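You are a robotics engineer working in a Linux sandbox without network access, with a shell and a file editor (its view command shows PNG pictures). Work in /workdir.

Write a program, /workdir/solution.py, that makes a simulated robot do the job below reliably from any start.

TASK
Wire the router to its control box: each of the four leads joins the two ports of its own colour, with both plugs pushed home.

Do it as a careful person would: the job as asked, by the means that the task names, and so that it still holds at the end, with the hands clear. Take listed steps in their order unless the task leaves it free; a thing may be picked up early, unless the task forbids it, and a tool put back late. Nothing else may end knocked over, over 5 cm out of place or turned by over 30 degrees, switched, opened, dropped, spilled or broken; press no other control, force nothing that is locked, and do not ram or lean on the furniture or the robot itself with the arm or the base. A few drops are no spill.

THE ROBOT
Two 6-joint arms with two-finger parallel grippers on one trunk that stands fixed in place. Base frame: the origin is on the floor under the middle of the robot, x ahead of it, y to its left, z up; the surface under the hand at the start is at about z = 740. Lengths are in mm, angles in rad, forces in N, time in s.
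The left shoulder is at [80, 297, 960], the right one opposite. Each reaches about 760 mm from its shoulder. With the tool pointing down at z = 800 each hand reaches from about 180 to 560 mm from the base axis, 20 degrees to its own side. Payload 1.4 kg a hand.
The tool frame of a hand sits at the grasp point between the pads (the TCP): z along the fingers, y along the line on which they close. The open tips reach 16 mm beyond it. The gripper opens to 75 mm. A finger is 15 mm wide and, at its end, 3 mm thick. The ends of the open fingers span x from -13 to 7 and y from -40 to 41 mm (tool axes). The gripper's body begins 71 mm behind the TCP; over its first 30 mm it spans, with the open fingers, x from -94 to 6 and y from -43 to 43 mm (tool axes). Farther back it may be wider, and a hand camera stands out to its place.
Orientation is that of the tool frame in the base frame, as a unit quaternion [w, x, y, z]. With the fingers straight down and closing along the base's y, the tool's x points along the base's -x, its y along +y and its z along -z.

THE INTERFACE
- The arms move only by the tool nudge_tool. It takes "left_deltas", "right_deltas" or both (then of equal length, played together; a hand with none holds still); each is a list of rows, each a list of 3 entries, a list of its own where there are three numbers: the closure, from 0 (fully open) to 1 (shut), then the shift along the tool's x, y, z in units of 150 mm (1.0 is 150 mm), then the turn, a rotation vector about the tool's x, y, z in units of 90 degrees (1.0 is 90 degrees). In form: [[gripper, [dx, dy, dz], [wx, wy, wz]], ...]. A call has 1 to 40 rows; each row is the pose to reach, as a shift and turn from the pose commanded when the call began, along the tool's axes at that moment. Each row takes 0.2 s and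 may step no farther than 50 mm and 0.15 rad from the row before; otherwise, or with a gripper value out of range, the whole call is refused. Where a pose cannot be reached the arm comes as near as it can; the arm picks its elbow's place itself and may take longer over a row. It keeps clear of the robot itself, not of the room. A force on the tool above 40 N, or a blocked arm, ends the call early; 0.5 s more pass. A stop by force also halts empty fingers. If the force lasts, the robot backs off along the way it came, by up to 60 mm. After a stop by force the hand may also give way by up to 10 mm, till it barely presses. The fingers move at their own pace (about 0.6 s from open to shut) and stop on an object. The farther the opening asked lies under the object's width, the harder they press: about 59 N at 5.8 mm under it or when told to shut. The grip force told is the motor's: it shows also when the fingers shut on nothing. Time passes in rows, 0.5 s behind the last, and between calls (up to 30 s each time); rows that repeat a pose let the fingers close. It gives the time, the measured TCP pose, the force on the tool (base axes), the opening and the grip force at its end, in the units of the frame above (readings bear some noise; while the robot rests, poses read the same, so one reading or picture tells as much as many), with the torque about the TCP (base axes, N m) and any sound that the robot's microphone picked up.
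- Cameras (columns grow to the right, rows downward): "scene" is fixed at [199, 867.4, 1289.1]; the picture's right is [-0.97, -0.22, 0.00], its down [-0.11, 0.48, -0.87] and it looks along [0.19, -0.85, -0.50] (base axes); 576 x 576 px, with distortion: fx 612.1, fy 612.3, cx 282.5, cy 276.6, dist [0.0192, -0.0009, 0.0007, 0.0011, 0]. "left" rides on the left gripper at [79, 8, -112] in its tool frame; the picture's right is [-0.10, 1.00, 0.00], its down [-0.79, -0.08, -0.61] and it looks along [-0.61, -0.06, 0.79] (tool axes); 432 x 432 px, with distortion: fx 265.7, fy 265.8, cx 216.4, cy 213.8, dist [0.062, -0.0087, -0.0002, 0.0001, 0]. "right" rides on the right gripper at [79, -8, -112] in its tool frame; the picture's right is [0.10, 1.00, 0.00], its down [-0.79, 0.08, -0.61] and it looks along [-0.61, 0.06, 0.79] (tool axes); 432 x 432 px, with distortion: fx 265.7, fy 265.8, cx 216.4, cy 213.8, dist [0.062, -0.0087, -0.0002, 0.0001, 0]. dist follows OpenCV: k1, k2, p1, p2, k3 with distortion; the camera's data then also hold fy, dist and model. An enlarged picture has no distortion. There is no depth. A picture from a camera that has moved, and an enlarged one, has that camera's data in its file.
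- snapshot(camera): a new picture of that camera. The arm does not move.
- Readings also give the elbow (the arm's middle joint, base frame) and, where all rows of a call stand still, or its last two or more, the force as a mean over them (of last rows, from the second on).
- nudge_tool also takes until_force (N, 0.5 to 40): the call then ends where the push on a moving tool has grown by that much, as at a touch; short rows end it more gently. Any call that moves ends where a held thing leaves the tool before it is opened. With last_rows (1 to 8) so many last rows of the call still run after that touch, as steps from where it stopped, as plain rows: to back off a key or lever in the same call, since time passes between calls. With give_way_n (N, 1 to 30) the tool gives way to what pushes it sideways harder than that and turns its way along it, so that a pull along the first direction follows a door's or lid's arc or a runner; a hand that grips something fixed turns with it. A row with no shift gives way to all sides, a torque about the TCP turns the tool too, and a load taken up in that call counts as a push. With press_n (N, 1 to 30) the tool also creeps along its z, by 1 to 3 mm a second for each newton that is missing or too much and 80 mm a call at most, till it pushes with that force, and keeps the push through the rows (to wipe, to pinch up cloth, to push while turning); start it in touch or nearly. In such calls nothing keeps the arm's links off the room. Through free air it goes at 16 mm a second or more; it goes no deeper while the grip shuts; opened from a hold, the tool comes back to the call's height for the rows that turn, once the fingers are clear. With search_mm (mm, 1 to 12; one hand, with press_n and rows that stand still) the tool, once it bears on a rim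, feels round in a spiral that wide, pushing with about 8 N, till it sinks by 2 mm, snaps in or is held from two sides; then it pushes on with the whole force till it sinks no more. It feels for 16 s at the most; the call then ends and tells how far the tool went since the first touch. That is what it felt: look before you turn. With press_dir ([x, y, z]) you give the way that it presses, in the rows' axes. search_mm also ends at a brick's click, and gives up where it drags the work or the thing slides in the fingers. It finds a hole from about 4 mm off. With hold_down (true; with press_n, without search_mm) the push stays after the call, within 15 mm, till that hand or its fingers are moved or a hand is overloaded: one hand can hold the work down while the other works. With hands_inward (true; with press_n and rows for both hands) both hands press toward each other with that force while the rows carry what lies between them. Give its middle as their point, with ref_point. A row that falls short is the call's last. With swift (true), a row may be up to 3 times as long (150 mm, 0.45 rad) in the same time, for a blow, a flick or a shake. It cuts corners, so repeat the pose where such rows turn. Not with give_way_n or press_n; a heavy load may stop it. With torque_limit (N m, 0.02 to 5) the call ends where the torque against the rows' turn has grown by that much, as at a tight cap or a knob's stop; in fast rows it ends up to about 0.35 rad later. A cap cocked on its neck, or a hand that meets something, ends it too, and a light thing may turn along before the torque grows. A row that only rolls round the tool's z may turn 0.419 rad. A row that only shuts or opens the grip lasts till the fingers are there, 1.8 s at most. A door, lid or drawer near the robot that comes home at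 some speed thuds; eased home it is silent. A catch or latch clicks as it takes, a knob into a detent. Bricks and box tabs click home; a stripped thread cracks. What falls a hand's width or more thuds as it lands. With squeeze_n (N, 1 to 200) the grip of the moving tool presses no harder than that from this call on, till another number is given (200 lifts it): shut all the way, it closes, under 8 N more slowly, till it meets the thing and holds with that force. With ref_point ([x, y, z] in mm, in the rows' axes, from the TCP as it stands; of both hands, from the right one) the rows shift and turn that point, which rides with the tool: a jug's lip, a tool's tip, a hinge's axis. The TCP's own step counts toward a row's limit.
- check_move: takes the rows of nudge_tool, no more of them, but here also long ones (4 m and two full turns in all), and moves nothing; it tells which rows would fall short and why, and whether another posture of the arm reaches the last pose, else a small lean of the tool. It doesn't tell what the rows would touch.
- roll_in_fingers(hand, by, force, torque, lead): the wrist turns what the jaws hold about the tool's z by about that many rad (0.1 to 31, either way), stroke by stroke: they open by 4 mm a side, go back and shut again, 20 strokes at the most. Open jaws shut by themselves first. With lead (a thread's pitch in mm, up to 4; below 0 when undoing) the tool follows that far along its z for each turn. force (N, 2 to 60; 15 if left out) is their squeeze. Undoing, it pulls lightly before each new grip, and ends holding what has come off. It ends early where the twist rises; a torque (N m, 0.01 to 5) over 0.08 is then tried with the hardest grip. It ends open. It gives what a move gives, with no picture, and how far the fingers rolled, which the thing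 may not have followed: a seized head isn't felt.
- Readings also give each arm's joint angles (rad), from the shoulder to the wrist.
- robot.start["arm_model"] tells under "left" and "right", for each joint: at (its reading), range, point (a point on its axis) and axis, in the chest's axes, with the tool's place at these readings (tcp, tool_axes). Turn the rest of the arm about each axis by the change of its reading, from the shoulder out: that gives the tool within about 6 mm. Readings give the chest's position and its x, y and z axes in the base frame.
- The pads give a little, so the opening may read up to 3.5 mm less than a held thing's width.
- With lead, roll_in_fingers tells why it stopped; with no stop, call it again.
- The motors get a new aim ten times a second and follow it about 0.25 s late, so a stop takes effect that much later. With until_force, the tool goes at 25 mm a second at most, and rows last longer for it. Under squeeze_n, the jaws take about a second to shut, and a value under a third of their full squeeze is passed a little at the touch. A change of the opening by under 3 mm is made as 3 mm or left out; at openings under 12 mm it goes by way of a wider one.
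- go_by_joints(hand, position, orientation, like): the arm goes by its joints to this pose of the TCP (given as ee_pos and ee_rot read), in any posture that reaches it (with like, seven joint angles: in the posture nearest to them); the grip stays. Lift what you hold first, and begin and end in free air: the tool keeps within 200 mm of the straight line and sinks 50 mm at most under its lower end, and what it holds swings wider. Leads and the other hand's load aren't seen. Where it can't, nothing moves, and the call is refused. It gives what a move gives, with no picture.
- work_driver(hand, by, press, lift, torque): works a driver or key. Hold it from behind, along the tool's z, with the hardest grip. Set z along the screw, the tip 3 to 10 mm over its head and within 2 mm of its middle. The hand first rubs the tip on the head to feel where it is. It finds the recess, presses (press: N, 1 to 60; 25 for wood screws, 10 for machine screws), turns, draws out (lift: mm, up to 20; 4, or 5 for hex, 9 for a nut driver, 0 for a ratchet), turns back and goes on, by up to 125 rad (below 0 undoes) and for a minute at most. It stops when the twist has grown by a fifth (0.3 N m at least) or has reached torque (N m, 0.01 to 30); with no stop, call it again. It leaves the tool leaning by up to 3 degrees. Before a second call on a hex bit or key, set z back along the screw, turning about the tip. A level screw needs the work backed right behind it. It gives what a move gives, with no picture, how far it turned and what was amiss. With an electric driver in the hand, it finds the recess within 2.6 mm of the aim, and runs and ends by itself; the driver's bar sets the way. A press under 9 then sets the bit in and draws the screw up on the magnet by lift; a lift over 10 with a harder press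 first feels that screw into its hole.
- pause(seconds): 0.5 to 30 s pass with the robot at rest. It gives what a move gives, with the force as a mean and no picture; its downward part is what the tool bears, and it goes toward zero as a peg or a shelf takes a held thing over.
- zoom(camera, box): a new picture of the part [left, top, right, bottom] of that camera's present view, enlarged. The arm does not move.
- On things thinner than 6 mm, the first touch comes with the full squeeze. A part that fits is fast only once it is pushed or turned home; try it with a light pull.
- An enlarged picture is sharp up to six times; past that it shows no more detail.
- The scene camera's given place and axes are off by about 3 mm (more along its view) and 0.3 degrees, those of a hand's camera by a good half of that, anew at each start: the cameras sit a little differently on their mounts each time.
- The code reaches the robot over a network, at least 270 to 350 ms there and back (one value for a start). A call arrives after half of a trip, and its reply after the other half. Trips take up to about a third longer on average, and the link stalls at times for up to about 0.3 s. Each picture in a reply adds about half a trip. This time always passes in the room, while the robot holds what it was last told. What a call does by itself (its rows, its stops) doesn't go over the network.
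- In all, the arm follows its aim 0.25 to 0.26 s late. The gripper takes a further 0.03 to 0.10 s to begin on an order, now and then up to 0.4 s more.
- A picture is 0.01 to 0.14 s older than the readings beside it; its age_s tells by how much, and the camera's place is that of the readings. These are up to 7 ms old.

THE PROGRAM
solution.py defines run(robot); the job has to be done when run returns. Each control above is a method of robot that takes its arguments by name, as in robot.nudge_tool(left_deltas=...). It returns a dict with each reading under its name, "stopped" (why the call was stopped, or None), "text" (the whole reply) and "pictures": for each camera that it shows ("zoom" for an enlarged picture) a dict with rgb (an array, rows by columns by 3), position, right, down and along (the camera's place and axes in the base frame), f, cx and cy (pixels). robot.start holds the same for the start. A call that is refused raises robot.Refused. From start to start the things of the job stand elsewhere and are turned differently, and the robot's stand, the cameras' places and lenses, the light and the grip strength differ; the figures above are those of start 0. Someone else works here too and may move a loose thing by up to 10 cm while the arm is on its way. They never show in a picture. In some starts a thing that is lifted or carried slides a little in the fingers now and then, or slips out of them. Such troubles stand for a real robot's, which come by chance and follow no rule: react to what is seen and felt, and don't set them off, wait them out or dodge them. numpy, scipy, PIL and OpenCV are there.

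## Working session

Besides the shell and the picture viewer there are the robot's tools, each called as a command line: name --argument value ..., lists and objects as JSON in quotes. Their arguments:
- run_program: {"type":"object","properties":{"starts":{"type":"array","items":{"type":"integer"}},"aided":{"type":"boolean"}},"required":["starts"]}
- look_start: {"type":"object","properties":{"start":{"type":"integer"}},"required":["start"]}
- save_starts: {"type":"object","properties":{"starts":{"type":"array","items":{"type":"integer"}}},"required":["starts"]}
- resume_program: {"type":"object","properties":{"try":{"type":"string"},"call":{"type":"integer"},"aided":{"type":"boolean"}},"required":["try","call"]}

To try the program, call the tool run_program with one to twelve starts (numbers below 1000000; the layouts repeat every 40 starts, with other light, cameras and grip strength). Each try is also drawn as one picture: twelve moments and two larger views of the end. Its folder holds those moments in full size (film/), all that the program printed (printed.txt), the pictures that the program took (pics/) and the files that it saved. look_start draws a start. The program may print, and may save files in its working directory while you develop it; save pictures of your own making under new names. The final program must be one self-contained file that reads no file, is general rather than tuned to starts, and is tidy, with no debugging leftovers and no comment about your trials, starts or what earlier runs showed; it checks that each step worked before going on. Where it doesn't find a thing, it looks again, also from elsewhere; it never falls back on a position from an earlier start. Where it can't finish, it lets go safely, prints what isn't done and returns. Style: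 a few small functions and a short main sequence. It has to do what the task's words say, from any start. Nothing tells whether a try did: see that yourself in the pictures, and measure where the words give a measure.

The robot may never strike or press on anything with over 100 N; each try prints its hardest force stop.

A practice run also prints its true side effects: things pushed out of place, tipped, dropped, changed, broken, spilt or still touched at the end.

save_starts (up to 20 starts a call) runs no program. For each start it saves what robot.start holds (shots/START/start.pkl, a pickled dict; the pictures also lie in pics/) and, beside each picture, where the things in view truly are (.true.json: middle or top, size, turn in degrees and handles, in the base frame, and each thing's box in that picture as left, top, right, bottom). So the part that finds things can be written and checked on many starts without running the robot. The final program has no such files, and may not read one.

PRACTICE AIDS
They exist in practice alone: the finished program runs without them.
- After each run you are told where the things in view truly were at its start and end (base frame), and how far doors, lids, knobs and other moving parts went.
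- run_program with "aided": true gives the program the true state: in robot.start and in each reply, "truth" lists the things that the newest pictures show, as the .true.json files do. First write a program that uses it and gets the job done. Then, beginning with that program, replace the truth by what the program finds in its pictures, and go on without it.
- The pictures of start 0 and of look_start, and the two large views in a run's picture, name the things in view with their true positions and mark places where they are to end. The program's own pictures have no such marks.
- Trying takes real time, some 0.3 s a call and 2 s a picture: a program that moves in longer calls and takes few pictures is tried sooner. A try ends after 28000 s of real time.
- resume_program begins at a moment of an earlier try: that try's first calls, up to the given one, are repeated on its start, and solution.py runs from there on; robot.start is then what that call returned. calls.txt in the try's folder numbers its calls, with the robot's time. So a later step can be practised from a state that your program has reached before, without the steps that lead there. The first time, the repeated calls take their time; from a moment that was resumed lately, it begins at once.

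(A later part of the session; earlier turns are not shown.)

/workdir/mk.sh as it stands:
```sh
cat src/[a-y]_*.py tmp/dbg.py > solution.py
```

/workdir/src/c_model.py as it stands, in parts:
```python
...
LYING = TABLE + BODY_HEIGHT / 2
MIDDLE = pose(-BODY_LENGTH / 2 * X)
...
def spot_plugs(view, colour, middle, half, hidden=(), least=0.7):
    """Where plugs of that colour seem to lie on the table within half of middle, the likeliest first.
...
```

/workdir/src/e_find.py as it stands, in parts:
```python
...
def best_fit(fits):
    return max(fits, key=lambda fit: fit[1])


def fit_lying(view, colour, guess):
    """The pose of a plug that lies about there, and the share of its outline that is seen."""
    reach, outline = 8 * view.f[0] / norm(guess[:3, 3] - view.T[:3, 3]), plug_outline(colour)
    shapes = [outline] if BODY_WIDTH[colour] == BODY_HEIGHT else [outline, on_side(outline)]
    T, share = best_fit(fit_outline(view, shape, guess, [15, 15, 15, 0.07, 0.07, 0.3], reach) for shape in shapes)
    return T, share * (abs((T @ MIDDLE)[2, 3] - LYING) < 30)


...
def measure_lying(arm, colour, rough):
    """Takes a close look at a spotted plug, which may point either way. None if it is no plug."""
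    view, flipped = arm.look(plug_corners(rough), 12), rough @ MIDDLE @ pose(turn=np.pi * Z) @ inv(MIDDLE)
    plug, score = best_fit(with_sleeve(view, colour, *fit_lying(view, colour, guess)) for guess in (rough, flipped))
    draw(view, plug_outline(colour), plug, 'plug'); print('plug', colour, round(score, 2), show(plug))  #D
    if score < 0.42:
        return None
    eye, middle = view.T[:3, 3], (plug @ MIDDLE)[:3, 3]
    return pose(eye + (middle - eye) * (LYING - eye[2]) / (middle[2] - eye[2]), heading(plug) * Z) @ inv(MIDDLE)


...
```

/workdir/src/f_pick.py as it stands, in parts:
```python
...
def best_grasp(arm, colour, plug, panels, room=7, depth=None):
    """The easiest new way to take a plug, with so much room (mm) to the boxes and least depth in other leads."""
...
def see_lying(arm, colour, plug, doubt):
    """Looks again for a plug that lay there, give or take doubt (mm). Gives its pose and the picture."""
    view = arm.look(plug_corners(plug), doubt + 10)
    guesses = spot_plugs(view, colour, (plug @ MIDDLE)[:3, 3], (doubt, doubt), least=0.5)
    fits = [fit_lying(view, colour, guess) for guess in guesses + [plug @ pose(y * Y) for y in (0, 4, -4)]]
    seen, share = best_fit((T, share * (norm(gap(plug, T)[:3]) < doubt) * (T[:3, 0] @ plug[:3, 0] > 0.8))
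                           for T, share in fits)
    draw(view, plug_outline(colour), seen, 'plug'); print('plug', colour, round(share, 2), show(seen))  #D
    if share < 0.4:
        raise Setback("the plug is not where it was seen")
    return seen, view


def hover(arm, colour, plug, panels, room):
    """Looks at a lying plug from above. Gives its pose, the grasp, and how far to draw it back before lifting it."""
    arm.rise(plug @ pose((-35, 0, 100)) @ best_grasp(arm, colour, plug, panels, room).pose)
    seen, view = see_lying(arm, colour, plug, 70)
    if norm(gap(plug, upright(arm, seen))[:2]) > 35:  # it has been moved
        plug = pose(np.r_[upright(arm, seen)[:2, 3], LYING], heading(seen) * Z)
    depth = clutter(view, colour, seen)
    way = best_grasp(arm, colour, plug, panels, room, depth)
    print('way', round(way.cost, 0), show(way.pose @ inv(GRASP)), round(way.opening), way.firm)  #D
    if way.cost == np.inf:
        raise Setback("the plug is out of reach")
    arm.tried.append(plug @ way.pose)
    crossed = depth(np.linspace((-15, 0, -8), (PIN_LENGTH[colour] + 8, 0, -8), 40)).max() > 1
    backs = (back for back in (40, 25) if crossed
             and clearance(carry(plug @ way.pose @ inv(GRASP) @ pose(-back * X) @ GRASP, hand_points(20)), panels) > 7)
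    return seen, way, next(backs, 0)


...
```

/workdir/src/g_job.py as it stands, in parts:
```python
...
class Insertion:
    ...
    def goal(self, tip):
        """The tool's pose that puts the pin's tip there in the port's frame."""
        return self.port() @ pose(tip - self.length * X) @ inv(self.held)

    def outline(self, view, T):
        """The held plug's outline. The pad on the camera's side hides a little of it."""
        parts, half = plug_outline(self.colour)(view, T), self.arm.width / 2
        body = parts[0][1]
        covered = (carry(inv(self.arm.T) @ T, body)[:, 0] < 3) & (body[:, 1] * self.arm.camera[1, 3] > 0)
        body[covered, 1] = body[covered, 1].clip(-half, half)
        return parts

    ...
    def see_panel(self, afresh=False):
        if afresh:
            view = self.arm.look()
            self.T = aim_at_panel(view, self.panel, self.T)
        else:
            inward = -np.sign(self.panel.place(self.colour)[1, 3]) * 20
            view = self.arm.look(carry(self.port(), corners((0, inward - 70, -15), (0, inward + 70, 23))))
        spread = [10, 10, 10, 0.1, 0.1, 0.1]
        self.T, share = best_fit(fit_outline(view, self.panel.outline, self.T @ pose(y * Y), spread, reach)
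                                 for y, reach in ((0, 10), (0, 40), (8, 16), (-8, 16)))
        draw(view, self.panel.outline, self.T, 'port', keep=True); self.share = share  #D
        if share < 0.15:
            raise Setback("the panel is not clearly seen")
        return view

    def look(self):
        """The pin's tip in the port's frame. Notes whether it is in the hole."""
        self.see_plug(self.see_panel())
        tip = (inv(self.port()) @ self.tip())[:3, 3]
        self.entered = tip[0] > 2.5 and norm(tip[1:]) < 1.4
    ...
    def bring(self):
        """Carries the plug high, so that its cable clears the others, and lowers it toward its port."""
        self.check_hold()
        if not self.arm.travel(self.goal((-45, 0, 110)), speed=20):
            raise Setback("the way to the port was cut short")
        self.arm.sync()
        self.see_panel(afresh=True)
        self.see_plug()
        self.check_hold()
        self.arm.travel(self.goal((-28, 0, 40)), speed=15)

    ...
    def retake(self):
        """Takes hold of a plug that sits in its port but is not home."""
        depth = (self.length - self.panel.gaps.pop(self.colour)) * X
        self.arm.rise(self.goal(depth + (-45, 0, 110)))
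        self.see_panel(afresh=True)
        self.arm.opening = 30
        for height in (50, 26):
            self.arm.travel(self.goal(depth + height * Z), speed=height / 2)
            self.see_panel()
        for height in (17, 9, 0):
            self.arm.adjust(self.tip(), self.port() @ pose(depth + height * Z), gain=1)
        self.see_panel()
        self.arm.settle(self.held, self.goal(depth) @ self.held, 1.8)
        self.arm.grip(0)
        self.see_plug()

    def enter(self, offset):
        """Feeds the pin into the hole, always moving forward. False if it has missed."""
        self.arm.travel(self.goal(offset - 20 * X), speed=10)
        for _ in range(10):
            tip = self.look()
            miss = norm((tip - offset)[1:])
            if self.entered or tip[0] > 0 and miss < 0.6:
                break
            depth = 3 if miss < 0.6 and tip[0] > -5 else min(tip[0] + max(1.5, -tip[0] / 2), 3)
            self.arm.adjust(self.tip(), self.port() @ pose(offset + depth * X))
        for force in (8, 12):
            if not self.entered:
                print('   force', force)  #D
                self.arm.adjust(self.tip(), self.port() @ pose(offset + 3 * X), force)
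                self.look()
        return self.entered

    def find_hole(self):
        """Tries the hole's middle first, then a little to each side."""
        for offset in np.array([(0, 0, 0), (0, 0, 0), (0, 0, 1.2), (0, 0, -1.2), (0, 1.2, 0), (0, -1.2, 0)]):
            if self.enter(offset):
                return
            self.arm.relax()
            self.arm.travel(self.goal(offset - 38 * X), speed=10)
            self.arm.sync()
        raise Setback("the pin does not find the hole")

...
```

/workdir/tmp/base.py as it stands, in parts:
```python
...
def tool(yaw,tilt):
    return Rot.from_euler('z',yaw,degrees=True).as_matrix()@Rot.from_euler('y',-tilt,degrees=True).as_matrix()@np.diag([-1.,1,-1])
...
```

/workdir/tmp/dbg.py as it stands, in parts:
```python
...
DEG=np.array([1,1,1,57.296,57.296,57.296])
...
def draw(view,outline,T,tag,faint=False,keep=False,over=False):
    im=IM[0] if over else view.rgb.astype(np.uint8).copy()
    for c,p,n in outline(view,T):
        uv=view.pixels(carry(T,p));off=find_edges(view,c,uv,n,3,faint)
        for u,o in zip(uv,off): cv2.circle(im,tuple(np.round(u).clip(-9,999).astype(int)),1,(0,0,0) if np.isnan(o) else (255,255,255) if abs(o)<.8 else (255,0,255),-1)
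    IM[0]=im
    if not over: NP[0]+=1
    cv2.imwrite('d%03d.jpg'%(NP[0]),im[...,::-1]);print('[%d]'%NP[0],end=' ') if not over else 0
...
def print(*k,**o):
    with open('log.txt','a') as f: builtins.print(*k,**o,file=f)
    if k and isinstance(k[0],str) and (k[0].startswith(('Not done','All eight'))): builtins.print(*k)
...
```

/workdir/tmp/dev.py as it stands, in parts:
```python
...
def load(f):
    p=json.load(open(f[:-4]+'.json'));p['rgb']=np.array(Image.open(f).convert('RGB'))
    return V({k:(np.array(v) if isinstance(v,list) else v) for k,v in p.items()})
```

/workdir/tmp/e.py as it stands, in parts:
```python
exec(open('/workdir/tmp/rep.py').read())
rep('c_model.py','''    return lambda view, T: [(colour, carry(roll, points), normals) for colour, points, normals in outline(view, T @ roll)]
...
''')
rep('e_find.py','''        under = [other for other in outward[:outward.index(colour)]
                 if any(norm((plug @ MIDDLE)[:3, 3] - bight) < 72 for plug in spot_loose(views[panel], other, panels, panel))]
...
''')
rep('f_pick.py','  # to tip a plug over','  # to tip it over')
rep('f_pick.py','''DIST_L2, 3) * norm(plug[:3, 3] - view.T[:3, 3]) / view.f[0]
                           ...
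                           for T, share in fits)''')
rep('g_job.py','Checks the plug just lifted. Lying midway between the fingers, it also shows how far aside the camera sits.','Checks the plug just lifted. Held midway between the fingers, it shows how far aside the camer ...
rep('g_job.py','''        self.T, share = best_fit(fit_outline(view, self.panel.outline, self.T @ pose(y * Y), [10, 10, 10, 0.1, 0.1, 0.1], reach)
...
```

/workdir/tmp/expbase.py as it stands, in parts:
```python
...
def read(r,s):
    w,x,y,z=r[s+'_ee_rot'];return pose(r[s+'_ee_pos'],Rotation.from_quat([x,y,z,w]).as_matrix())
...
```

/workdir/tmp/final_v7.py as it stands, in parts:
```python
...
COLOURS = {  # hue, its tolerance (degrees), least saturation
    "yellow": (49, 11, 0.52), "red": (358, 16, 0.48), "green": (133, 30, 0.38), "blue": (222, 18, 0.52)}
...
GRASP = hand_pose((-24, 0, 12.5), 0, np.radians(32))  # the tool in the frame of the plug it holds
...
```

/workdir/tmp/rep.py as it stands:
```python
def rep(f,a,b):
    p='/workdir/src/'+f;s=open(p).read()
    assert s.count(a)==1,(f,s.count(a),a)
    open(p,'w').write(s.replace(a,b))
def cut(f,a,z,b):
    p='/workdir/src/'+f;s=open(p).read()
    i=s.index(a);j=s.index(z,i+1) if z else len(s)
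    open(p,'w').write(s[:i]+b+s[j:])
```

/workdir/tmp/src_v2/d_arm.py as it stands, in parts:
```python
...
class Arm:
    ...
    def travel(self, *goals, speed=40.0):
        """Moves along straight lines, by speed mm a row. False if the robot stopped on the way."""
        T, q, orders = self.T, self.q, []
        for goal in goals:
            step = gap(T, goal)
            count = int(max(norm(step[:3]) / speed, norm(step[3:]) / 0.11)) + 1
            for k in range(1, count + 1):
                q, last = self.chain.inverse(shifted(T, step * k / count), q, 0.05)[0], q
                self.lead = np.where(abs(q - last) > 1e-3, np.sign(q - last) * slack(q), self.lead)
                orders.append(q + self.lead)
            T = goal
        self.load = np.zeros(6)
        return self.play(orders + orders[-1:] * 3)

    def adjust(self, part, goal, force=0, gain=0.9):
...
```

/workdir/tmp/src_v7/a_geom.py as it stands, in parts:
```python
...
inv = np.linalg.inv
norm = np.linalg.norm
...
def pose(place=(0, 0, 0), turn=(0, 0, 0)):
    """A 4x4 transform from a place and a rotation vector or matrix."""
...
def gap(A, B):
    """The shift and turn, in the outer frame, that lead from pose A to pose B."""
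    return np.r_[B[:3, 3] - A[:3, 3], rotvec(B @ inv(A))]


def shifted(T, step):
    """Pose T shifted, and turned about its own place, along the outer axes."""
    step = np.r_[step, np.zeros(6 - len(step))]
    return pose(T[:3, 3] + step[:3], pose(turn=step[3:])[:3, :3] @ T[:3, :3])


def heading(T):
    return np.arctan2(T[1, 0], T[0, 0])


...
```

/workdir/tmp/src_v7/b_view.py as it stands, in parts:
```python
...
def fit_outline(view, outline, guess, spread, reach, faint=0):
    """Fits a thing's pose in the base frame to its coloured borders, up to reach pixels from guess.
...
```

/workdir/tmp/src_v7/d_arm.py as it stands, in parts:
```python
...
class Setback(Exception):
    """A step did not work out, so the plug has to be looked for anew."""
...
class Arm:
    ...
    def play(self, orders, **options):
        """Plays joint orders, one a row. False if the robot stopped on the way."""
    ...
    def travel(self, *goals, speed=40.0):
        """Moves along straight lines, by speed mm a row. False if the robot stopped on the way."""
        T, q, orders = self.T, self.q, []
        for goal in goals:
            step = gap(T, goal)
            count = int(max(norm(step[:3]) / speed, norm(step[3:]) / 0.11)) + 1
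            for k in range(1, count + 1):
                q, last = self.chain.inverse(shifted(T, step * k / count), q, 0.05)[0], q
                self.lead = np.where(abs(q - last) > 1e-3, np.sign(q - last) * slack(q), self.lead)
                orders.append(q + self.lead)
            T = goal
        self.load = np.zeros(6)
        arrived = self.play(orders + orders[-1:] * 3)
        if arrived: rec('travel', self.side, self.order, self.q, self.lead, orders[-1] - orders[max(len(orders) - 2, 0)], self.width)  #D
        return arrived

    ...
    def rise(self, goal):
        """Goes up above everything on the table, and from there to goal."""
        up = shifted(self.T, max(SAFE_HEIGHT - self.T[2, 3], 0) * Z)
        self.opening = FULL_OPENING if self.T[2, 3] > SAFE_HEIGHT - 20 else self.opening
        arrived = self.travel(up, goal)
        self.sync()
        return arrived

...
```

```bash
cd /workdir && cat > tmp/e8.py <<'EOF'
exec(open('/workdir/tmp/rep.py').read())
rep('e_find.py','''    return T, share * (abs((T @ MIDDLE)[2, 3] - LYING) < 30)
''','''    return T, share * (abs(gap(guess @ MIDDLE, T @ MIDDLE)[2]) < 30)


def on_table(view, plug):
    """Where the line of sight to a plug's middle comes down to the height of a lying plug."""
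    eye, middle = view.T[:3, 3], (plug @ MIDDLE)[:3, 3]
    return eye + (middle - eye) * (LYING - eye[2]) / (middle[2] - eye[2])


def in_line(view, plug, other):
    """A plug's pose turned about the eye until it covers another, as if the camera leaned."""
    eye = view.T[:3, 3]
    a, b = ((T @ MIDDLE)[:3, 3] - eye for T in (plug, other))
    return pose(eye, np.cross(a, b) / norm(a) / norm(b)) @ pose(-eye) @ plug
''')
rep('e_find.py','''    if score < 0.42:
        return None
    eye, middle = view.T[:3, 3], (plug @ MIDDLE)[:3, 3]
    return pose(eye + (middle - eye) * (LYING - eye[2]) / (middle[2] - eye[2]), heading(plug) * Z) @ inv(MIDDLE)
''','''    return pose(on_table(view, plug), heading(plug) * Z) @ inv(MIDDLE) if score > 0.42 else None
''')
rep('f_pick.py','''    guesses = spot_plugs(view, colour, (plug @ MIDDLE)[:3, 3], (doubt, doubt), least=0.5)
    fits = [fit_lying(view, colour, guess) for guess in guesses + [plug @ pose(y * Y) for y in (0, 4, -4)]]
    seen, share = best_fit((T, share * (norm(gap(plug, T)[:3]) < doubt) * (T[:3, 0] @ plug[:3, 0] > 0.8))
                           for T, share in fits)
''','''    spots = spot_plugs(view, colour, on_table(view, plug), (1.4 * doubt,) * 2, least=0.5)
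    guesses = spots + [in_line(view, plug, spot) for spot in spots] + [plug @ pose(y * Y) for y in (0, 4, -4)]
    seen, share = best_fit((T, share * (norm(gap(plug, T)[:3]) < doubt) * (T[:3, 0] @ plug[:3, 0] > 0.8))
                           for T, share in (fit_lying(view, colour, guess) for guess in guesses))
''')
rep('f_pick.py','''    arm.rise(plug @ pose((-35, 0, 100)) @ best_grasp(arm, colour, plug, panels, room).pose)
    seen, view = see_lying(arm, colour, plug, 70)
''','''    way = best_grasp(arm, colour, plug, panels, room)
    arm.rise(plug @ pose((-35, 0, 100)) @ way.pose)
    try:
        seen, view = see_lying(arm, colour, plug, 70)
    except Setback:
        arm.tried.append(plug @ way.pose)  # so that the next look is from elsewhere
        raise
''')
rep('g_job.py','''    def outline(self, view, T):
        """The held''','''    def move(self, tip, speed):
        """Takes the pin's tip there, allowing for the hand's being turned from where it is read, as the panel shows."""
        step, lean = gap(self.arm.T, self.goal(tip))[:3], self.T[:3, :3] @ self.panel.T[:3, :3].T
        self.T = shifted(self.T, lean.T @ step - step)
        return self.arm.travel(self.goal(tip), speed=speed)

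    def outline(self, view, T):
        """The held''')
rep('g_job.py','''        self.T, share = best_fit(fit_outline(view, self.panel.outline, self.T @ pose(y * Y), spread, reach)
                                 for y, reach in ((0, 10), (0, 40), (8, 16), (-8, 16)))
        draw(view, self.panel.outline, self.T, 'port', keep=True); self.share = share  #D
        if share < 0.15:
            raise Setback("the panel is not clearly seen")
        return view
''','''        T, share = best_fit(fit_outline(view, self.panel.outline, self.T @ pose(y * Y), spread, reach)
                            for y, reach in ((0, 10), (0, 40), (8, 16), (-8, 16)))
        draw(view, self.panel.outline, T, 'port', keep=True); self.share = share  #D
        if norm(gap(self.T, T)[:3]) > 2.5 or share < 0.15: print('panel moved', afresh, gap(self.T, T) * DEG, round(share, 2))  #D
        if share > 0.15:
            self.T = T
            return view
        if afresh:
            raise Setback("the panel is not clearly seen")
        return self.see_panel(afresh=True)
''')
rep('g_job.py','if not self.arm.travel(self.goal((-45, 0, 110)), speed=20):','if not self.move((-45, 0, 110), 20):')
rep('g_job.py','self.arm.travel(self.goal((-28, 0, 40)), speed=15)','self.move((-28, 0, 40), 15)')
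rep('g_job.py','self.arm.travel(self.goal(depth + height * Z), speed=height / 2)','self.move(depth + height * Z, height / 2)')
rep('g_job.py','self.arm.travel(self.goal(offset - 20 * X), speed=10)','self.move(offset - 20 * X, 10)')
rep('g_job.py','self.arm.travel(self.goal(offset - 38 * X), speed=10)','self.move(offset - 38 * X, 10)')
rep('d_arm.py','''        arrived = self.play(orders + orders[-1:] * 3)
''','''        arrived = self.play(orders + orders[-1:] * 3)
''')
EOF
python3 tmp/e8.py && grep -n -B2 -A4 "arrived = self.play" src/d_arm.py; cat tmp/dbg.py
```

```text
100-            T = goal
101-        self.load = np.zeros(6)
102:        arrived = self.play(orders + orders[-1:] * 3)
103-        if arrived: rec('travel', self.side, self.order, self.q, self.lead, orders[-1] - orders[max(len(orders) - 2, 0)], self.width)  #D
104-        return arrived
105-
106-    def adjust(self, part, goal, force=0, gain=0.9):


np.set_printoptions(precision=1,suppress=True,linewidth=200)
DEG=np.array([1,1,1,57.296,57.296,57.296])
NP=[0];IM=[None]
def show(T): return '(%.1f %.1f %.1f | %.1f %.1f %.1f)'%(*T[:3,3],*Rotation.from_matrix(T[:3,:3]).as_euler('xyz',degrees=True))
def draw(view,outline,T,tag,faint=False,keep=False,over=False):
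    im=IM[0] if over else view.rgb.astype(np.uint8).copy()
    for c,p,n in outline(view,T):
        uv=view.pixels(carry(T,p));off=find_edges(view,c,uv,n,3,faint)
        for u,o in zip(uv,off): cv2.circle(im,tuple(np.round(u).clip(-9,999).astype(int)),1,(0,0,0) if np.isnan(o) else (255,255,255) if abs(o)<.8 else (255,0,255),-1)
    IM[0]=im
    if not over: NP[0]+=1
    cv2.imwrite('d%03d.jpg'%(NP[0]),im[...,::-1]);print('[%d]'%NP[0],end=' ') if not over else 0
def say(a,*k):
    r=a.reply;s=a.side
    print('%.0fs'%r['time'],s[0],*k,'F',np.array(r[s+'_contact_force']).round(),'w',a.width,r['stopped'] or '',a.heard)
import builtins
def print(*k,**o):
    with open('log.txt','a') as f: builtins.print(*k,**o,file=f)
    if k and isinstance(k[0],str) and (k[0].startswith(('Not done','All eight'))): builtins.print(*k)
def rec(*k):
    import json
    with open('rec.jsonl','a') as f: f.write(json.dumps([x.tolist() if hasattr(x,'tolist') else x for x in k])+'\n')
```

```bash
cd /workdir && python3 - <<'EOF'
exec(open('/workdir/tmp/rep.py').read())
cut('d_arm.py',"        arrived = self.play(orders + orders[-1:] * 3)","\n    def adjust","        return self.play(orders + orders[-1:] * 3)\n")
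EOF
sed -n 92,106p src/d_arm.py
cat > tmp/h3.py <<'EOF'
exec(open('/workdir/tmp/dev.py').read())
import os,copy,builtins
from multiprocessing import Pool
old={}; exec(open('/workdir/tmp/final_v7.py').read(),old)
new={}; exec(''.join(l for f in sorted(glob.glob('/workdir/src/[a-y]_*.py')) for l in open(f) if not l.rstrip().endswith('#D')),new)
def toolpose(v,side):
    s=1 if side=='left' else -1
    R=np.array([[-0.10*s,1,0],[-0.79,-0.08*s,-0.61],[-0.61,-0.06*s,0.79]]).T
    return v.T@inv(pose((79,8*s,-112),Rotation.from_matrix(R).as_matrix()))
class A:
    def __init__(s,v): s.v=v
    def look(s,*a): return s.v
def one(d):
    fs=sorted(glob.glob(d+'/pics/*.png'),key=lambda f:int(os.path.basename(f).split('_')[0]))
    groups=[]
    for f in fs:
        j=json.load(open(f[:-4]+'.json'))
        if 'zoom' not in f and j['position'][2]>1020: groups.append([])
        if groups and j['position'][2]<1020: groups[-1].append(f)
    out=[]
    for g in [g for g in groups if g and 'zoom' in g[0]][1:8:2]:
        v=load(g[0]); tool=toolpose(v,'left'); nom=tool@inv(GRASP)@pose((35,0,-100)); c=None
        cands=[]
        for col in COLOURS:
            for s in spot_plugs(v,col,np.r_[(nom@MIDDLE)[:2,3],LYING],(60,60),least=0.7):
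                for gs in (s,in_line(v,pose(np.r_[nom[:2,3],LYING],heading(s)*Z),s)):
                    T,sh=fit_lying(v,col,gs)
                    if sh>.6 and T[:3,0]@nom[:3,0]>.6: cands.append((norm(T[:2,3]-nom[:2,3])-100*sh,col,T))
        if not cands: continue
        _,col,ref=min(cands,key=lambda e:e[0])
        eye=v.T[:3,3]; T0=v.T.copy()
        # make the camera consistent: the plug at its height
        h=ref[:3,3]-eye; ax=np.cross(Z,h); ax/=norm(ax)
        a=((ref@MIDDLE)[2,3]-LYING)/norm(h[:2]); E0=pose(eye,a*ax)@pose(-eye)
        true=E0@ref; exp=pose(true[:3,3],heading(true)*Z)
        row=[]
        for p,y in ((0,0),(6,0),(-6,0),(10,0),(-10,0),(9,6),(-9,-6),(0,9)):
            E=pose(eye,np.radians(p)*ax+np.radians(y)*Z)@pose(-eye)
            v.T=E@E0@T0; r=[]
            for m in (old,new):
                try: s=m['see_lying'](A(v),col,exp,70)[0]; r.append(norm(s[:3,3]-(E@true)[:3,3]))
                except m['Setback']: r.append(99)
            row.append(r)
        out.append((g[0],col,np.array(row)))
    return out
ds=sorted(glob.glob('/workdir/runs/031_*'))
with Pool(2) as P: res=sum(P.map(one,ds),[])
R=np.array([r[2] for r in res]); print(len(R))
print('old bad',(R[:,:,0]>8).sum(0),'lost',(R[:,:,0]==99).sum(0)); print('new bad',(R[:,:,1]>8).sum(0),'lost',(R[:,:,1]==99).sum(0))
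for f,c,r in res:
    if (r[:,1]>8).any(): print(f[14:],c,r[:,0].round(),r[:,1].round())
EOF
time OMP_NUM_THREADS=1 timeout 570 python3 tmp/h3.py
```

```text
        T, q, orders = self.T, self.q, []
        for goal in goals:
            step = gap(T, goal)
            count = int(max(norm(step[:3]) / speed, norm(step[3:]) / 0.11)) + 1
            for k in range(1, count + 1):
                q, last = self.chain.inverse(shifted(T, step * k / count), q, 0.05)[0], q
                self.lead = np.where(abs(q - last) > 1e-3, np.sign(q - last) * slack(q), self.lead)
                orders.append(q + self.lead)
            T = goal
        self.load = np.zeros(6)
        return self.play(orders + orders[-1:] * 3)

    def adjust(self, part, goal, force=0, gain=0.9):
        """Moves a part that rides with the tool a little toward goal, pushing along goal's x with force."""
        J, limit, before = self.chain.forward(self.q)[1], slack(self.q), self.q
48
old bad [ 0  3  2  8 48  4 24  0] lost [ 0  0  0  6 46  1 22  0]
new bad [0 2 0 0 0 0 1 0] lost [0 0 0 0 0 0 0 0]
031_start1005/pics/196_zoom.png blue [ 1. 17.  1.  0. 99. 17. 99.  1.] [ 1. 27.  1.  1.  1.  0. 16.  0.]
031_start1052/pics/111_zoom.png blue [ 0. 23.  1. 22. 99. 22.  1.  0.] [ 0. 24.  1.  0.  1.  0.  1.  0.]
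real	3m42.111s
user	7m4.073s
sys	0m0.470s
```

```bash
cd /workdir && sh mk.sh && python3 -c "import solution" && cp -r src tmp/src_v8
```

```text
(no output)
```

run_program --starts '[1451,1005,2002,2044,2088,2130,2174,2219,2260,2306,2349,2395]'

```text
start 1451: the program ran to its end; ended at 788 s after 486 calls; force stops 0; side effects: none; picture: runs/032_start1451/film.png
truly, at the start (base frame, mm): yellow lead middle [293.0, 86.0, 743.0]; yellow plug middle [283.0, 346.0, 748.0], turned 2.0 degrees; yellow plug middle [304.0, -173.0, 748.0], turned -178.0 degrees; red lead middle [335.0, 179.0, 743.0]; red plug middle [325.0, 438.0, 748.0], turned 2.0 degrees; red plug middle [346.0, -81.0, 748.0], turned -178.0 degrees; green lead middle [392.0, 167.0, 743.0]; green plug middle [385.0, 429.0, 748.0], turned 2.0 degrees; green plug middle [401.0, -95.0, 748.0], turned -178.0 degrees; blue lead middle [442.0, 117.0, 743.0]; blue plug middle [428.0, 378.0, 748.0], turned 3.0 degrees; blue plug middle [459.0, -145.0, 748.0], turned -177.0 degrees; short divider middle [430.0, -229.0, 789.0], turned 0.0 degrees; short divider middle [430.0, -275.0, 789.0], turned 0.0 degrees; side slat middle [410.0, -330.0, 763.0], turned 0.0 degrees; side slat middle [410.0, -368.0, 763.0], turned 0.0 degrees
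truly, at the end (base frame, mm): yellow lead middle [393.0, 116.0, 777.0]; yellow plug middle [473.0, 323.0, 785.0], turned -89.0 degrees; yellow plug middle [473.0, -88.0, 785.0], turned -92.0 degrees; red lead middle [347.0, 165.0, 760.0]; red plug middle [473.0, 277.0, 785.0], turned -90.0 degrees; red plug middle [473.0, 49.0, 785.0], turned -90.0 degrees; green lead middle [354.0, 105.0, 759.0]; green plug middle [475.0, 231.0, 785.0], turned -90.0 degrees; green plug middle [475.0, -43.0, 785.0], turned -22.0 degrees; blue lead middle [380.0, 184.0, 758.0]; blue plug middle [474.0, 369.0, 785.0], turned -90.0 degrees; blue plug middle [474.0, 3.0, 785.0], turned -90.0 degrees; side slat middle [410.0, -406.0, 763.0], turned 0.0 degrees; handle bar middle [312.0, -590.0, 749.0], turned -90.0 degrees; side slat middle [410.0, -368.0, 763.0], turned 0.0 degrees; side slat middle [410.0, -330.0, 763.0], turned 0.0 degrees
All eight plugs are home.

start 1005: the program ran to its end; ended at 1027 s after 592 calls; force stops 1, the hardest at 40 N; side effects: none; picture: runs/032_start1005/film.png
truly, at the start (base frame, mm): yellow lead middle [330.0, 32.0, 746.0]; yellow plug middle [382.0, 286.0, 758.0], turned -16.0 degrees; yellow plug middle [314.0, -226.0, 748.0], turned -177.0 degrees; red lead middle [321.0, 104.0, 744.0]; red plug middle [299.0, 361.0, 748.0], turned 6.0 degrees; red plug middle [319.0, -152.0, 748.0], turned -178.0 degrees; green lead middle [375.0, 63.0, 743.0]; green plug middle [379.0, 325.0, 748.0], turned 0.0 degrees; green plug middle [372.0, -199.0, 748.0], turned 179.0 degrees; blue lead middle [424.0, 33.0, 743.0]; blue plug middle [424.0, 294.0, 748.0], turned 0.0 degrees; blue plug middle [427.0, -229.0,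 748.0], turned -180.0 degrees; short divider middle [430.0, -279.0, 789.0], turned 0.0 degrees; short divider middle [430.0, -325.0, 789.0], turned 0.0 degrees; side slat middle [410.0, -380.0, 763.0], turned 0.0 degrees; side slat middle [410.0, -418.0, 763.0], turned 0.0 degrees
truly, at the end (base frame, mm): yellow lead middle [395.0, 67.0, 767.0]; yellow plug middle [473.0, 273.0, 785.0], turned -90.0 degrees; yellow plug middle [472.0, -138.0, 785.0], turned -93.0 degrees; red lead middle [347.0, 107.0, 760.0]; red plug middle [472.0, 227.0, 786.0], turned -90.0 degrees; red plug middle [473.0, -1.0, 785.0], turned -90.0 degrees; green lead middle [355.0, 43.0, 758.0]; green plug middle [475.0, 181.0, 785.0], turned -90.0 degrees; green plug middle [475.0, -93.0, 785.0], turned -90.0 degrees; blue lead middle [385.0, 142.0, 758.0]; blue plug middle [474.0, 319.0, 785.0], turned -90.0 degrees; blue plug middle [474.0, -47.0, 785.0], turned -90.0 degrees; side slat middle [410.0, -456.0, 763.0], turned 0.0 degrees; side slat middle [410.0, -418.0, 763.0], turned 0.0 degrees; side slat middle [410.0, -380.0, 763.0], turned 0.0 degrees; short divider middle [430.0, -325.0, 789.0], turned 0.0 degrees
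All eight plugs are home.

start 2002: the program ran to its end; ended at 840 s after 483 calls; force stops 0; side effects: none; picture: runs/032_start2002/film.png
truly, at the start (base frame, mm): yellow lead middle [287.0, 131.0, 743.0]; yellow plug middle [282.0, 391.0, 748.0], turned 0.0 degrees; yellow plug middle [318.0, -125.0, 748.0], turned -165.0 degrees; red lead middle [305.0, 29.0, 743.0]; red plug middle [326.0, 288.0, 748.0], turned -5.0 degrees; red plug middle [283.0, -230.0, 748.0], turned 175.0 degrees; green lead middle [361.0, 98.0, 743.0]; green plug middle [358.0, 360.0, 748.0], turned 1.0 degrees; green plug middle [366.0, -163.0, 748.0], turned -179.0 degrees; blue lead middle [444.0, 68.0, 743.0]; blue plug middle [462.0, 329.0, 748.0], turned -4.0 degrees; blue plug middle [429.0, -193.0, 748.0], turned 176.0 degrees; short divider middle [430.0, -279.0, 789.0], turned 0.0 degrees; short divider middle [430.0, -325.0, 789.0], turned 0.0 degrees; side slat middle [410.0, -380.0, 763.0], turned 0.0 degrees
truly, at the end (base frame, mm): yellow lead middle [394.0, 65.0, 774.0]; yellow plug middle [473.0, 273.0, 785.0], turned -89.0 degrees; yellow plug middle [473.0, -139.0, 785.0], turned -90.0 degrees; red lead middle [347.0, 113.0, 760.0]; red plug middle [473.0, 227.0, 785.0], turned -90.0 degrees; red plug middle [473.0, -1.0, 785.0], turned -90.0 degrees; green lead middle [355.0, 45.0, 758.0]; green plug middle [475.0, 181.0, 785.0], turned -90.0 degrees; green plug middle [475.0, -93.0, 785.0], turned -90.0 degrees; blue lead middle [379.0, 135.0, 758.0]; blue plug middle [474.0, 319.0, 785.0], turned -90.0 degrees; blue plug middle [474.0, -47.0, 785.0], turned -90.0 degrees; side slat middle [410.0, -456.0, 763.0], turned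 0.0 degrees; side slat middle [410.0, -418.0, 763.0], turned 0.0 degrees; side slat middle [410.0, -380.0, 763.0], turned 0.0 degrees; short divider middle [430.0, -325.0, 789.0], turned 0.0 degrees
All eight plugs are home.

start 2044: the program ran to its end; ended at 785 s after 475 calls; force stops 0; side effects: none; picture: runs/032_start2044/film.png
truly, at the start (base frame, mm): yellow lead middle [341.0, -11.0, 743.0]; yellow plug middle [333.0, 249.0, 748.0], turned 2.0 degrees; yellow plug middle [350.0, -270.0, 748.0], turned -178.0 degrees; red lead middle [394.0, -24.0, 743.0]; red plug middle [391.0, 236.0, 748.0], turned 1.0 degrees; red plug middle [397.0, -283.0, 748.0], turned -179.0 degrees; green lead middle [439.0, 19.0, 743.0]; green plug middle [431.0, 281.0, 748.0], turned 2.0 degrees; green plug middle [449.0, -243.0, 748.0], turned -178.0 degrees; blue lead middle [514.0, -60.0, 743.0]; blue plug middle [505.0, 201.0, 748.0], turned 2.0 degrees; blue plug middle [526.0, -322.0, 748.0], turned -178.0 degrees; short divider middle [480.0, -379.0, 789.0], turned 0.0 degrees; short divider middle [480.0, -425.0, 789.0], turned 0.0 degrees
truly, at the end (base frame, mm): yellow lead middle [442.0, -34.0, 775.0]; yellow plug middle [523.0, 172.0, 785.0], turned -89.0 degrees; yellow plug middle [523.0, -239.0, 785.0], turned -90.0 degrees; red lead middle [397.0, 15.0, 760.0]; red plug middle [523.0, 127.0, 785.0], turned -90.0 degrees; red plug middle [523.0, -101.0, 785.0], turned -90.0 degrees; green lead middle [404.0, -45.0, 759.0]; green plug middle [525.0, 81.0, 785.0], turned -90.0 degrees; green plug middle [525.0, -193.0, 785.0], turned 82.0 degrees; blue lead middle [429.0, 35.0, 758.0]; blue plug middle [524.0, 219.0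, 785.0], turned -90.0 degrees; blue plug middle [524.0, -147.0, 785.0], turned -90.0 degrees; short divider middle [480.0, -425.0, 789.0], turned 0.0 degrees; side slat middle [460.0, -480.0, 763.0], turned 0.0 degrees; short divider middle [480.0, -379.0, 789.0], turned 0.0 degrees; side slat middle [460.0, -518.0, 763.0], turned 0.0 degrees
All eight plugs are home.

start 2088: the program ran to its end; ended at 765 s after 456 calls; force stops 0; side effects: none; picture: runs/032_start2088/film.png
truly, at the start (base frame, mm): yellow lead middle [297.0, 42.0, 743.0]; yellow plug middle [304.0, 302.0, 748.0], turned -1.0 degrees; yellow plug middle [291.0, -218.0, 748.0], turned 179.0 degrees; red lead middle [336.0, 43.0, 743.0]; red plug middle [337.0, 303.0, 748.0], turned 0.0 degrees; red plug middle [336.0, -217.0, 748.0], turned 180.0 degrees; green lead middle [400.0, 32.0, 743.0]; green plug middle [388.0, 294.0, 748.0], turned 3.0 degrees; green plug middle [415.0, -229.0, 748.0], turned -177.0 degrees; blue lead middle [454.0, 65.0, 743.0]; blue plug middle [460.0, 326.0, 748.0], turned -1.0 degrees; blue plug middle [451.0, -197.0, 748.0], turned 179.0 degrees; short divider middle [430.0, -329.0, 789.0], turned 0.0 degrees; short divider middle [430.0, -375.0, 789.0], turned 0.0 degrees; side slat middle [410.0, -430.0, 763.0], turned 0.0 degrees
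truly, at the end (base frame, mm): yellow lead middle [393.0, 15.0, 775.0]; yellow plug middle [473.0, 223.0, 785.0], turned -89.0 degrees; yellow plug middle [473.0, -189.0, 785.0], turned -91.0 degrees; red lead middle [348.0, 66.0, 760.0]; red plug middle [473.0, 177.0, 785.0], turned -90.0 degrees; red plug middle [473.0, -51.0, 785.0], turned -90.0 degrees; green lead middle [355.0, -4.0, 759.0]; green plug middle [475.0, 131.0, 785.0], turned -90.0 degrees; green plug middle [475.0, -143.0, 785.0], turned -90.0 degrees; blue lead middle [379.0, 84.0, 758.0]; blue plug middle [474.0, 269.0, 785.0], turned -90.0 degrees; blue plug middle [475.0, -97.0, 785.0], turned -90.0 degrees; side slat middle [410.0, -468.0, 763.0], turned 0.0 degrees; short divider middle [430.0, -375.0, 789.0], turned 0.0 degrees; side slat middle [410.0, -430.0, 763.0], turned 0.0 degrees; side slat middle [410.0, -506.0, 763.0], turned 0.0 degrees
All eight plugs are home.

start 2130: the program ran to its end; ended at 793 s after 479 calls; force stops 0; side effects: none; picture: runs/032_start2130/film.png
truly, at the start (base frame, mm): yellow lead middle [333.0, 26.0, 743.0]; yellow plug middle [331.0, 285.0, 748.0], turned 0.0 degrees; yellow plug middle [335.0, -234.0, 748.0], turned -180.0 degrees; red lead middle [384.0, 143.0, 743.0]; red plug middle [389.0, 402.0, 748.0], turned -1.0 degrees; red plug middle [380.0, -117.0, 748.0], turned 179.0 degrees; green lead middle [415.0, 39.0, 743.0]; green plug middle [435.0, 300.0, 748.0], turned -4.0 degrees; green plug middle [395.0, -222.0, 748.0], turned 176.0 degrees; blue lead middle [511.0, 136.0, 743.0]; blue plug middle [538.0, 396.0, 748.0], turned -6.0 degrees; blue plug middle [487.0, -124.0, 748.0], turned 174.0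 degrees; short divider middle [480.0, -279.0, 789.0], turned 0.0 degrees; short divider middle [480.0, -325.0, 789.0], turned 0.0 degrees; side slat middle [460.0, -380.0, 763.0], turned 0.0 degrees
truly, at the end (base frame, mm): yellow lead middle [443.0, 65.0, 776.0]; yellow plug middle [523.0, 273.0, 785.0], turned -89.0 degrees; yellow plug middle [523.0, -139.0, 785.0], turned -90.0 degrees; red lead middle [397.0, 114.0, 760.0]; red plug middle [523.0, 227.0, 785.0], turned -90.0 degrees; red plug middle [523.0, -1.0, 785.0], turned -91.0 degrees; green lead middle [404.0, 45.0, 759.0]; green plug middle [525.0, 181.0, 785.0], turned -90.0 degrees; green plug middle [525.0, -93.0, 785.0], turned -90.0 degrees; blue lead middle [429.0, 135.0, 757.0]; blue plug middle [524.0, 319.0, 785.0], turned -90.0 degrees; blue plug middle [524.0, -47.0, 784.0], turned -90.0 degrees; side slat middle [460.0, -456.0, 763.0], turned 0.0 degrees; side slat middle [460.0, -418.0, 763.0], turned 0.0 degrees; side slat middle [460.0, -380.0, 763.0], turned 0.0 degrees; handle bar middle [362.0, -640.0, 749.0], turned -90.0 degrees
All eight plugs are home.

start 2174: the program ran to its end; ended at 785 s after 487 calls; force stops 0; side effects: none; picture: runs/032_start2174/film.png
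truly, at the start (base frame, mm): yellow lead middle [358.0, 187.0, 743.0]; yellow plug middle [363.0, 447.0, 748.0], turned -1.0 degrees; yellow plug middle [353.0, -73.0, 748.0], turned 179.0 degrees; red lead middle [390.0, 110.0, 743.0]; red plug middle [396.0, 370.0, 748.0], turned -1.0 degrees; red plug middle [386.0, -150.0, 748.0], turned 179.0 degrees; green lead middle [433.0, 157.0, 743.0]; green plug middle [443.0, 418.0, 748.0], turned -2.0 degrees; green plug middle [424.0, -105.0, 748.0], turned 178.0 degrees; blue lead middle [488.0, 140.0, 743.0]; blue plug middle [497.0, 401.0, 748.0], turned -2.0 degrees; blue plug middle [481.0, -122.0, 748.0], turned 178.0 degrees; short divider middle [480.0, -229.0, 789.0], turned 0.0 degrees; short divider middle [480.0, -275.0, 789.0], turned 0.0 degrees; side slat middle [460.0, -330.0, 763.0], turned 0.0 degrees; side slat middle [460.0, -368.0, 763.0], turned 0.0 degrees
truly, at the end (base frame, mm): yellow lead middle [444.0, 115.0, 772.0]; yellow plug middle [523.0, 323.0, 785.0], turned -89.0 degrees; yellow plug middle [523.0, -89.0, 785.0], turned -90.0 degrees; red lead middle [397.0, 164.0, 761.0]; red plug middle [523.0, 277.0, 785.0], turned -90.0 degrees; red plug middle [523.0, 49.0, 785.0], turned -90.0 degrees; green lead middle [405.0, 94.0, 757.0]; green plug middle [525.0, 231.0, 785.0], turned -90.0 degrees; green plug middle [525.0, -43.0, 785.0], turned -90.0 degrees; blue lead middle [428.0, 184.0, 758.0]; blue plug middle [524.0, 369.0, 785.0], turned -89.0 degrees; blue plug middle [524.0, 3.0, 785.0], turned -91.0 degrees; handle bar middle [362.0, -590.0, 749.0], turned -90.0 degrees; side slat middle [460.0, -406.0, 763.0], turned 0.0 degrees; side slat middle [460.0, -368.0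, 763.0], turned 0.0 degrees; side slat middle [460.0, -330.0, 763.0], turned 0.0 degrees
All eight plugs are home.

start 2219: the program ran to its end; ended at 919 s after 529 calls; force stops 1, the hardest at 40 N; side effects: none; picture: runs/032_start2219/film.png
truly, at the start (base frame, mm): yellow lead middle [285.0, 71.0, 743.0]; yellow plug middle [294.0, 331.0, 748.0], turned -2.0 degrees; yellow plug middle [277.0, -188.0, 748.0], turned 178.0 degrees; red lead middle [348.0, 118.0, 743.0]; red plug middle [342.0, 378.0, 748.0], turned 1.0 degrees; red plug middle [354.0, -142.0, 748.0], turned -179.0 degrees; green lead middle [387.0, 94.0, 743.0]; green plug middle [388.0, 356.0, 748.0], turned 0.0 degrees; green plug middle [388.0, -168.0, 748.0], turned -180.0 degrees; blue lead middle [430.0, 52.0, 743.0]; blue plug middle [432.0, 314.0, 748.0], turned 0.0 degrees; blue plug middle [430.0, -209.0, 748.0], turned 180.0 degrees; short divider middle [430.0, -279.0, 789.0], turned 0.0 degrees; short divider middle [430.0, -325.0, 789.0], turned 0.0 degrees; side slat middle [410.0, -380.0, 763.0], turned 0.0 degrees; side slat middle [410.0, -418.0, 763.0], turned 0.0 degrees
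truly, at the end (base frame, mm): yellow lead middle [392.0, 66.0, 777.0]; yellow plug middle [473.0, 272.0, 785.0], turned -89.0 degrees; yellow plug middle [472.0, -139.0, 786.0], turned -90.0 degrees; red lead middle [347.0, 113.0, 760.0]; red plug middle [473.0, 227.0, 785.0], turned -90.0 degrees; red plug middle [473.0, -1.0, 785.0], turned -90.0 degrees; green lead middle [355.0, 55.0, 760.0]; green plug middle [475.0, 181.0, 785.0], turned -90.0 degrees; green plug middle [475.0, -93.0, 785.0], turned -86.0 degrees; blue lead middle [379.0, 135.0, 758.0]; blue plug middle [474.0, 319.0, 785.0], turned -90.0 degrees; blue plug middle [474.0, -47.0, 785.0], turned -90.0 degrees; side slat middle [410.0, -456.0, 763.0], turned 0.0 degrees; side slat middle [410.0, -418.0, 763.0], turned 0.0 degrees; side slat middle [410.0, -380.0, 763.0], turned 0.0 degrees; short divider middle [430.0, -325.0, 789.0], turned 0.0 degrees
All eight plugs are home.

start 2260: the program ran to its end; ended at 793 s after 455 calls; force stops 0; side effects: none; picture: runs/032_start2260/film.png
truly, at the start (base frame, mm): yellow lead middle [288.0, 125.0, 743.0]; yellow plug middle [288.0, 384.0, 748.0], turned 0.0 degrees; yellow plug middle [287.0, -135.0, 748.0], turned 180.0 degrees; red lead middle [340.0, 188.0, 743.0]; red plug middle [348.0, 447.0, 748.0], turned -2.0 degrees; red plug middle [333.0, -72.0, 748.0], turned 178.0 degrees; green lead middle [411.0, 174.0, 743.0]; green plug middle [411.0, 436.0, 748.0], turned 0.0 degrees; green plug middle [412.0, -88.0, 748.0], turned -180.0 degrees; blue lead middle [456.0, 169.0, 743.0]; blue plug middle [454.0, 431.0, 748.0], turned 1.0 degrees; blue plug middle [461.0, -92.0, 748.0], turned -179.0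 degrees; short divider middle [430.0, -229.0, 789.0], turned 0.0 degrees; short divider middle [430.0, -275.0, 789.0], turned 0.0 degrees; side slat middle [410.0, -330.0, 763.0], turned 0.0 degrees; side slat middle [410.0, -368.0, 763.0], turned 0.0 degrees
truly, at the end (base frame, mm): yellow lead middle [393.0, 116.0, 776.0]; yellow plug middle [473.0, 323.0, 785.0], turned -89.0 degrees; yellow plug middle [473.0, -89.0, 785.0], turned -91.0 degrees; red lead middle [348.0, 164.0, 759.0]; red plug middle [473.0, 277.0, 785.0], turned -90.0 degrees; red plug middle [473.0, 49.0, 785.0], turned -90.0 degrees; green lead middle [356.0, 100.0, 759.0]; green plug middle [475.0, 231.0, 785.0], turned -90.0 degrees; green plug middle [475.0, -43.0, 785.0], turned -90.0 degrees; blue lead middle [379.0, 185.0, 758.0]; blue plug middle [474.0, 369.0, 785.0], turned -90.0 degrees; blue plug middle [474.0, 4.0, 785.0], turned -91.0 degrees; side slat middle [410.0, -406.0, 763.0], turned 0.0 degrees; side slat middle [410.0, -368.0, 763.0], turned 0.0 degrees; handle bar middle [312.0, -590.0, 749.0], turned -90.0 degrees; side slat middle [410.0, -330.0, 763.0], turned 0.0 degrees
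All eight plugs are home.

start 2306: the program ran to its end; ended at 812 s after 471 calls; force stops 0; side effects: none; picture: runs/032_start2306/film.png
truly, at the start (base frame, mm): yellow lead middle [305.0, 128.0, 743.0]; yellow plug middle [304.0, 388.0, 748.0], turned 0.0 degrees; yellow plug middle [306.0, -132.0, 748.0], turned -180.0 degrees; red lead middle [332.0, 45.0, 743.0]; red plug middle [332.0, 304.0, 748.0], turned 0.0 degrees; red plug middle [333.0, -215.0, 748.0], turned -180.0 degrees; green lead middle [373.0, 103.0, 743.0]; green plug middle [366.0, 364.0, 748.0], turned 2.0 degrees; green plug middle [382.0, -159.0, 748.0], turned -178.0 degrees; blue lead middle [467.0, 144.0, 743.0]; blue plug middle [487.0, 405.0, 748.0], turned -4.0 degrees; blue plug middle [449.0, -117.0, 748.0], turned 176.0 degrees; short divider middle [430.0, -279.0, 789.0], turned 0.0 degrees; short divider middle [430.0, -325.0, 789.0], turned 0.0 degrees; side slat middle [410.0, -380.0, 763.0], turned 0.0 degrees
truly, at the end (base frame, mm): yellow lead middle [395.0, 64.0, 772.0]; yellow plug middle [473.0, 273.0, 785.0], turned -89.0 degrees; yellow plug middle [473.0, -139.0, 785.0], turned -90.0 degrees; red lead middle [347.0, 114.0, 761.0]; red plug middle [473.0, 227.0, 785.0], turned -90.0 degrees; red plug middle [473.0, -1.0, 785.0], turned -90.0 degrees; green lead middle [355.0, 43.0, 757.0]; green plug middle [475.0, 181.0, 785.0], turned -90.0 degrees; green plug middle [475.0, -93.0, 785.0], turned -90.0 degrees; blue lead middle [379.0, 135.0, 758.0]; blue plug middle [474.0, 319.0, 785.0], turned -90.0 degrees; blue plug middle [474.0, -47.0, 785.0], turned -90.0 degrees; side slat middle [410.0, -456.0, 763.0], turned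 0.0 degrees; side slat middle [410.0, -418.0, 763.0], turned 0.0 degrees; side slat middle [410.0, -380.0, 763.0], turned 0.0 degrees; handle bar middle [312.0, -640.0, 749.0], turned -90.0 degrees
All eight plugs are home.

start 2349: the program ran to its end; ended at 816 s after 483 calls; force stops 0; side effects: none; picture: runs/032_start2349/film.png
truly, at the start (base frame, mm): yellow lead middle [286.0, 102.0, 743.0]; yellow plug middle [278.0, 361.0, 748.0], turned 2.0 degrees; yellow plug middle [294.0, -158.0, 748.0], turned -178.0 degrees; red lead middle [342.0, 61.0, 743.0]; red plug middle [339.0, 321.0, 748.0], turned 1.0 degrees; red plug middle [347.0, -199.0, 748.0], turned -179.0 degrees; green lead middle [380.0, 115.0, 743.0]; green plug middle [375.0, 377.0, 748.0], turned 1.0 degrees; green plug middle [387.0, -147.0, 748.0], turned -179.0 degrees; blue lead middle [432.0, 72.0, 743.0]; blue plug middle [429.0, 333.0, 748.0], turned 1.0 degrees; blue plug middle [437.0, -190.0, 748.0], turned -179.0 degrees; short divider middle [430.0, -279.0, 789.0], turned 0.0 degrees; short divider middle [430.0, -325.0, 789.0], turned 0.0 degrees; side slat middle [410.0, -380.0, 763.0], turned 0.0 degrees; side slat middle [410.0, -418.0, 763.0], turned 0.0 degrees
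truly, at the end (base frame, mm): yellow lead middle [393.0, 66.0, 776.0]; yellow plug middle [473.0, 273.0, 785.0], turned -89.0 degrees; yellow plug middle [473.0, -139.0, 785.0], turned -90.0 degrees; red lead middle [347.0, 115.0, 760.0]; red plug middle [473.0, 227.0, 785.0], turned -90.0 degrees; red plug middle [473.0, -1.0, 785.0], turned -90.0 degrees; green lead middle [353.0, 51.0, 759.0]; green plug middle [475.0, 181.0, 785.0], turned -90.0 degrees; green plug middle [475.0, -93.0, 785.0], turned -86.0 degrees; blue lead middle [379.0, 135.0, 758.0]; blue plug middle [475.0, 319.0, 785.0], turned -90.0 degrees; blue plug middle [474.0, -47.0, 785.0], turned -90.0 degrees; side slat middle [410.0, -456.0, 763.0], turned 0.0 degrees; side slat middle [410.0, -418.0, 763.0], turned 0.0 degrees; side slat middle [410.0, -380.0, 763.0], turned 0.0 degrees; short divider middle [430.0, -325.0, 789.0], turned 0.0 degrees
All eight plugs are home.

start 2395: the program ran to its end; ended at 818 s after 487 calls; force stops 0; side effects: none; picture: runs/032_start2395/film.png
truly, at the start (base frame, mm): yellow lead middle [308.0, 109.0, 743.0]; yellow plug middle [304.0, 369.0, 748.0], turned 1.0 degrees; yellow plug middle [313.0, -151.0, 748.0], turned -179.0 degrees; red lead middle [344.0, 121.0, 743.0]; red plug middle [342.0, 381.0, 748.0], turned 0.0 degrees; red plug middle [346.0, -138.0, 748.0], turned -180.0 degrees; green lead middle [403.0, 114.0, 743.0]; green plug middle [416.0, 375.0, 748.0], turned -3.0 degrees; green plug middle [391.0, -148.0, 748.0], turned 177.0 degrees; blue lead middle [451.0, 138.0, 743.0]; blue plug middle [464.0, 399.0, 748.0], turned -2.0 degrees; blue plug middle [441.0, -124.0, 748.0], turned 178.0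 degrees; short divider middle [430.0, -279.0, 789.0], turned 0.0 degrees; short divider middle [430.0, -325.0, 789.0], turned 0.0 degrees
truly, at the end (base frame, mm): yellow lead middle [389.0, 71.0, 773.0]; yellow plug middle [473.0, 272.0, 785.0], turned -88.0 degrees; yellow plug middle [473.0, -139.0, 785.0], turned -91.0 degrees; red lead middle [349.0, 118.0, 758.0]; red plug middle [472.0, 227.0, 785.0], turned -91.0 degrees; red plug middle [473.0, -1.0, 785.0], turned -90.0 degrees; green lead middle [367.0, 43.0, 762.0]; green plug middle [475.0, 181.0, 785.0], turned -90.0 degrees; green plug middle [475.0, -93.0, 785.0], turned -81.0 degrees; blue lead middle [381.0, 134.0, 758.0]; blue plug middle [474.0, 319.0, 785.0], turned -90.0 degrees; blue plug middle [474.0, -47.0, 785.0], turned -90.0 degrees; side slat middle [410.0, -456.0, 763.0], turned 0.0 degrees; side slat middle [410.0, -418.0, 763.0], turned 0.0 degrees; side slat middle [410.0, -380.0, 763.0], turned 0.0 degrees; short divider middle [430.0, -325.0, 789.0], turned 0.0 degrees
All eight plugs are home.
```

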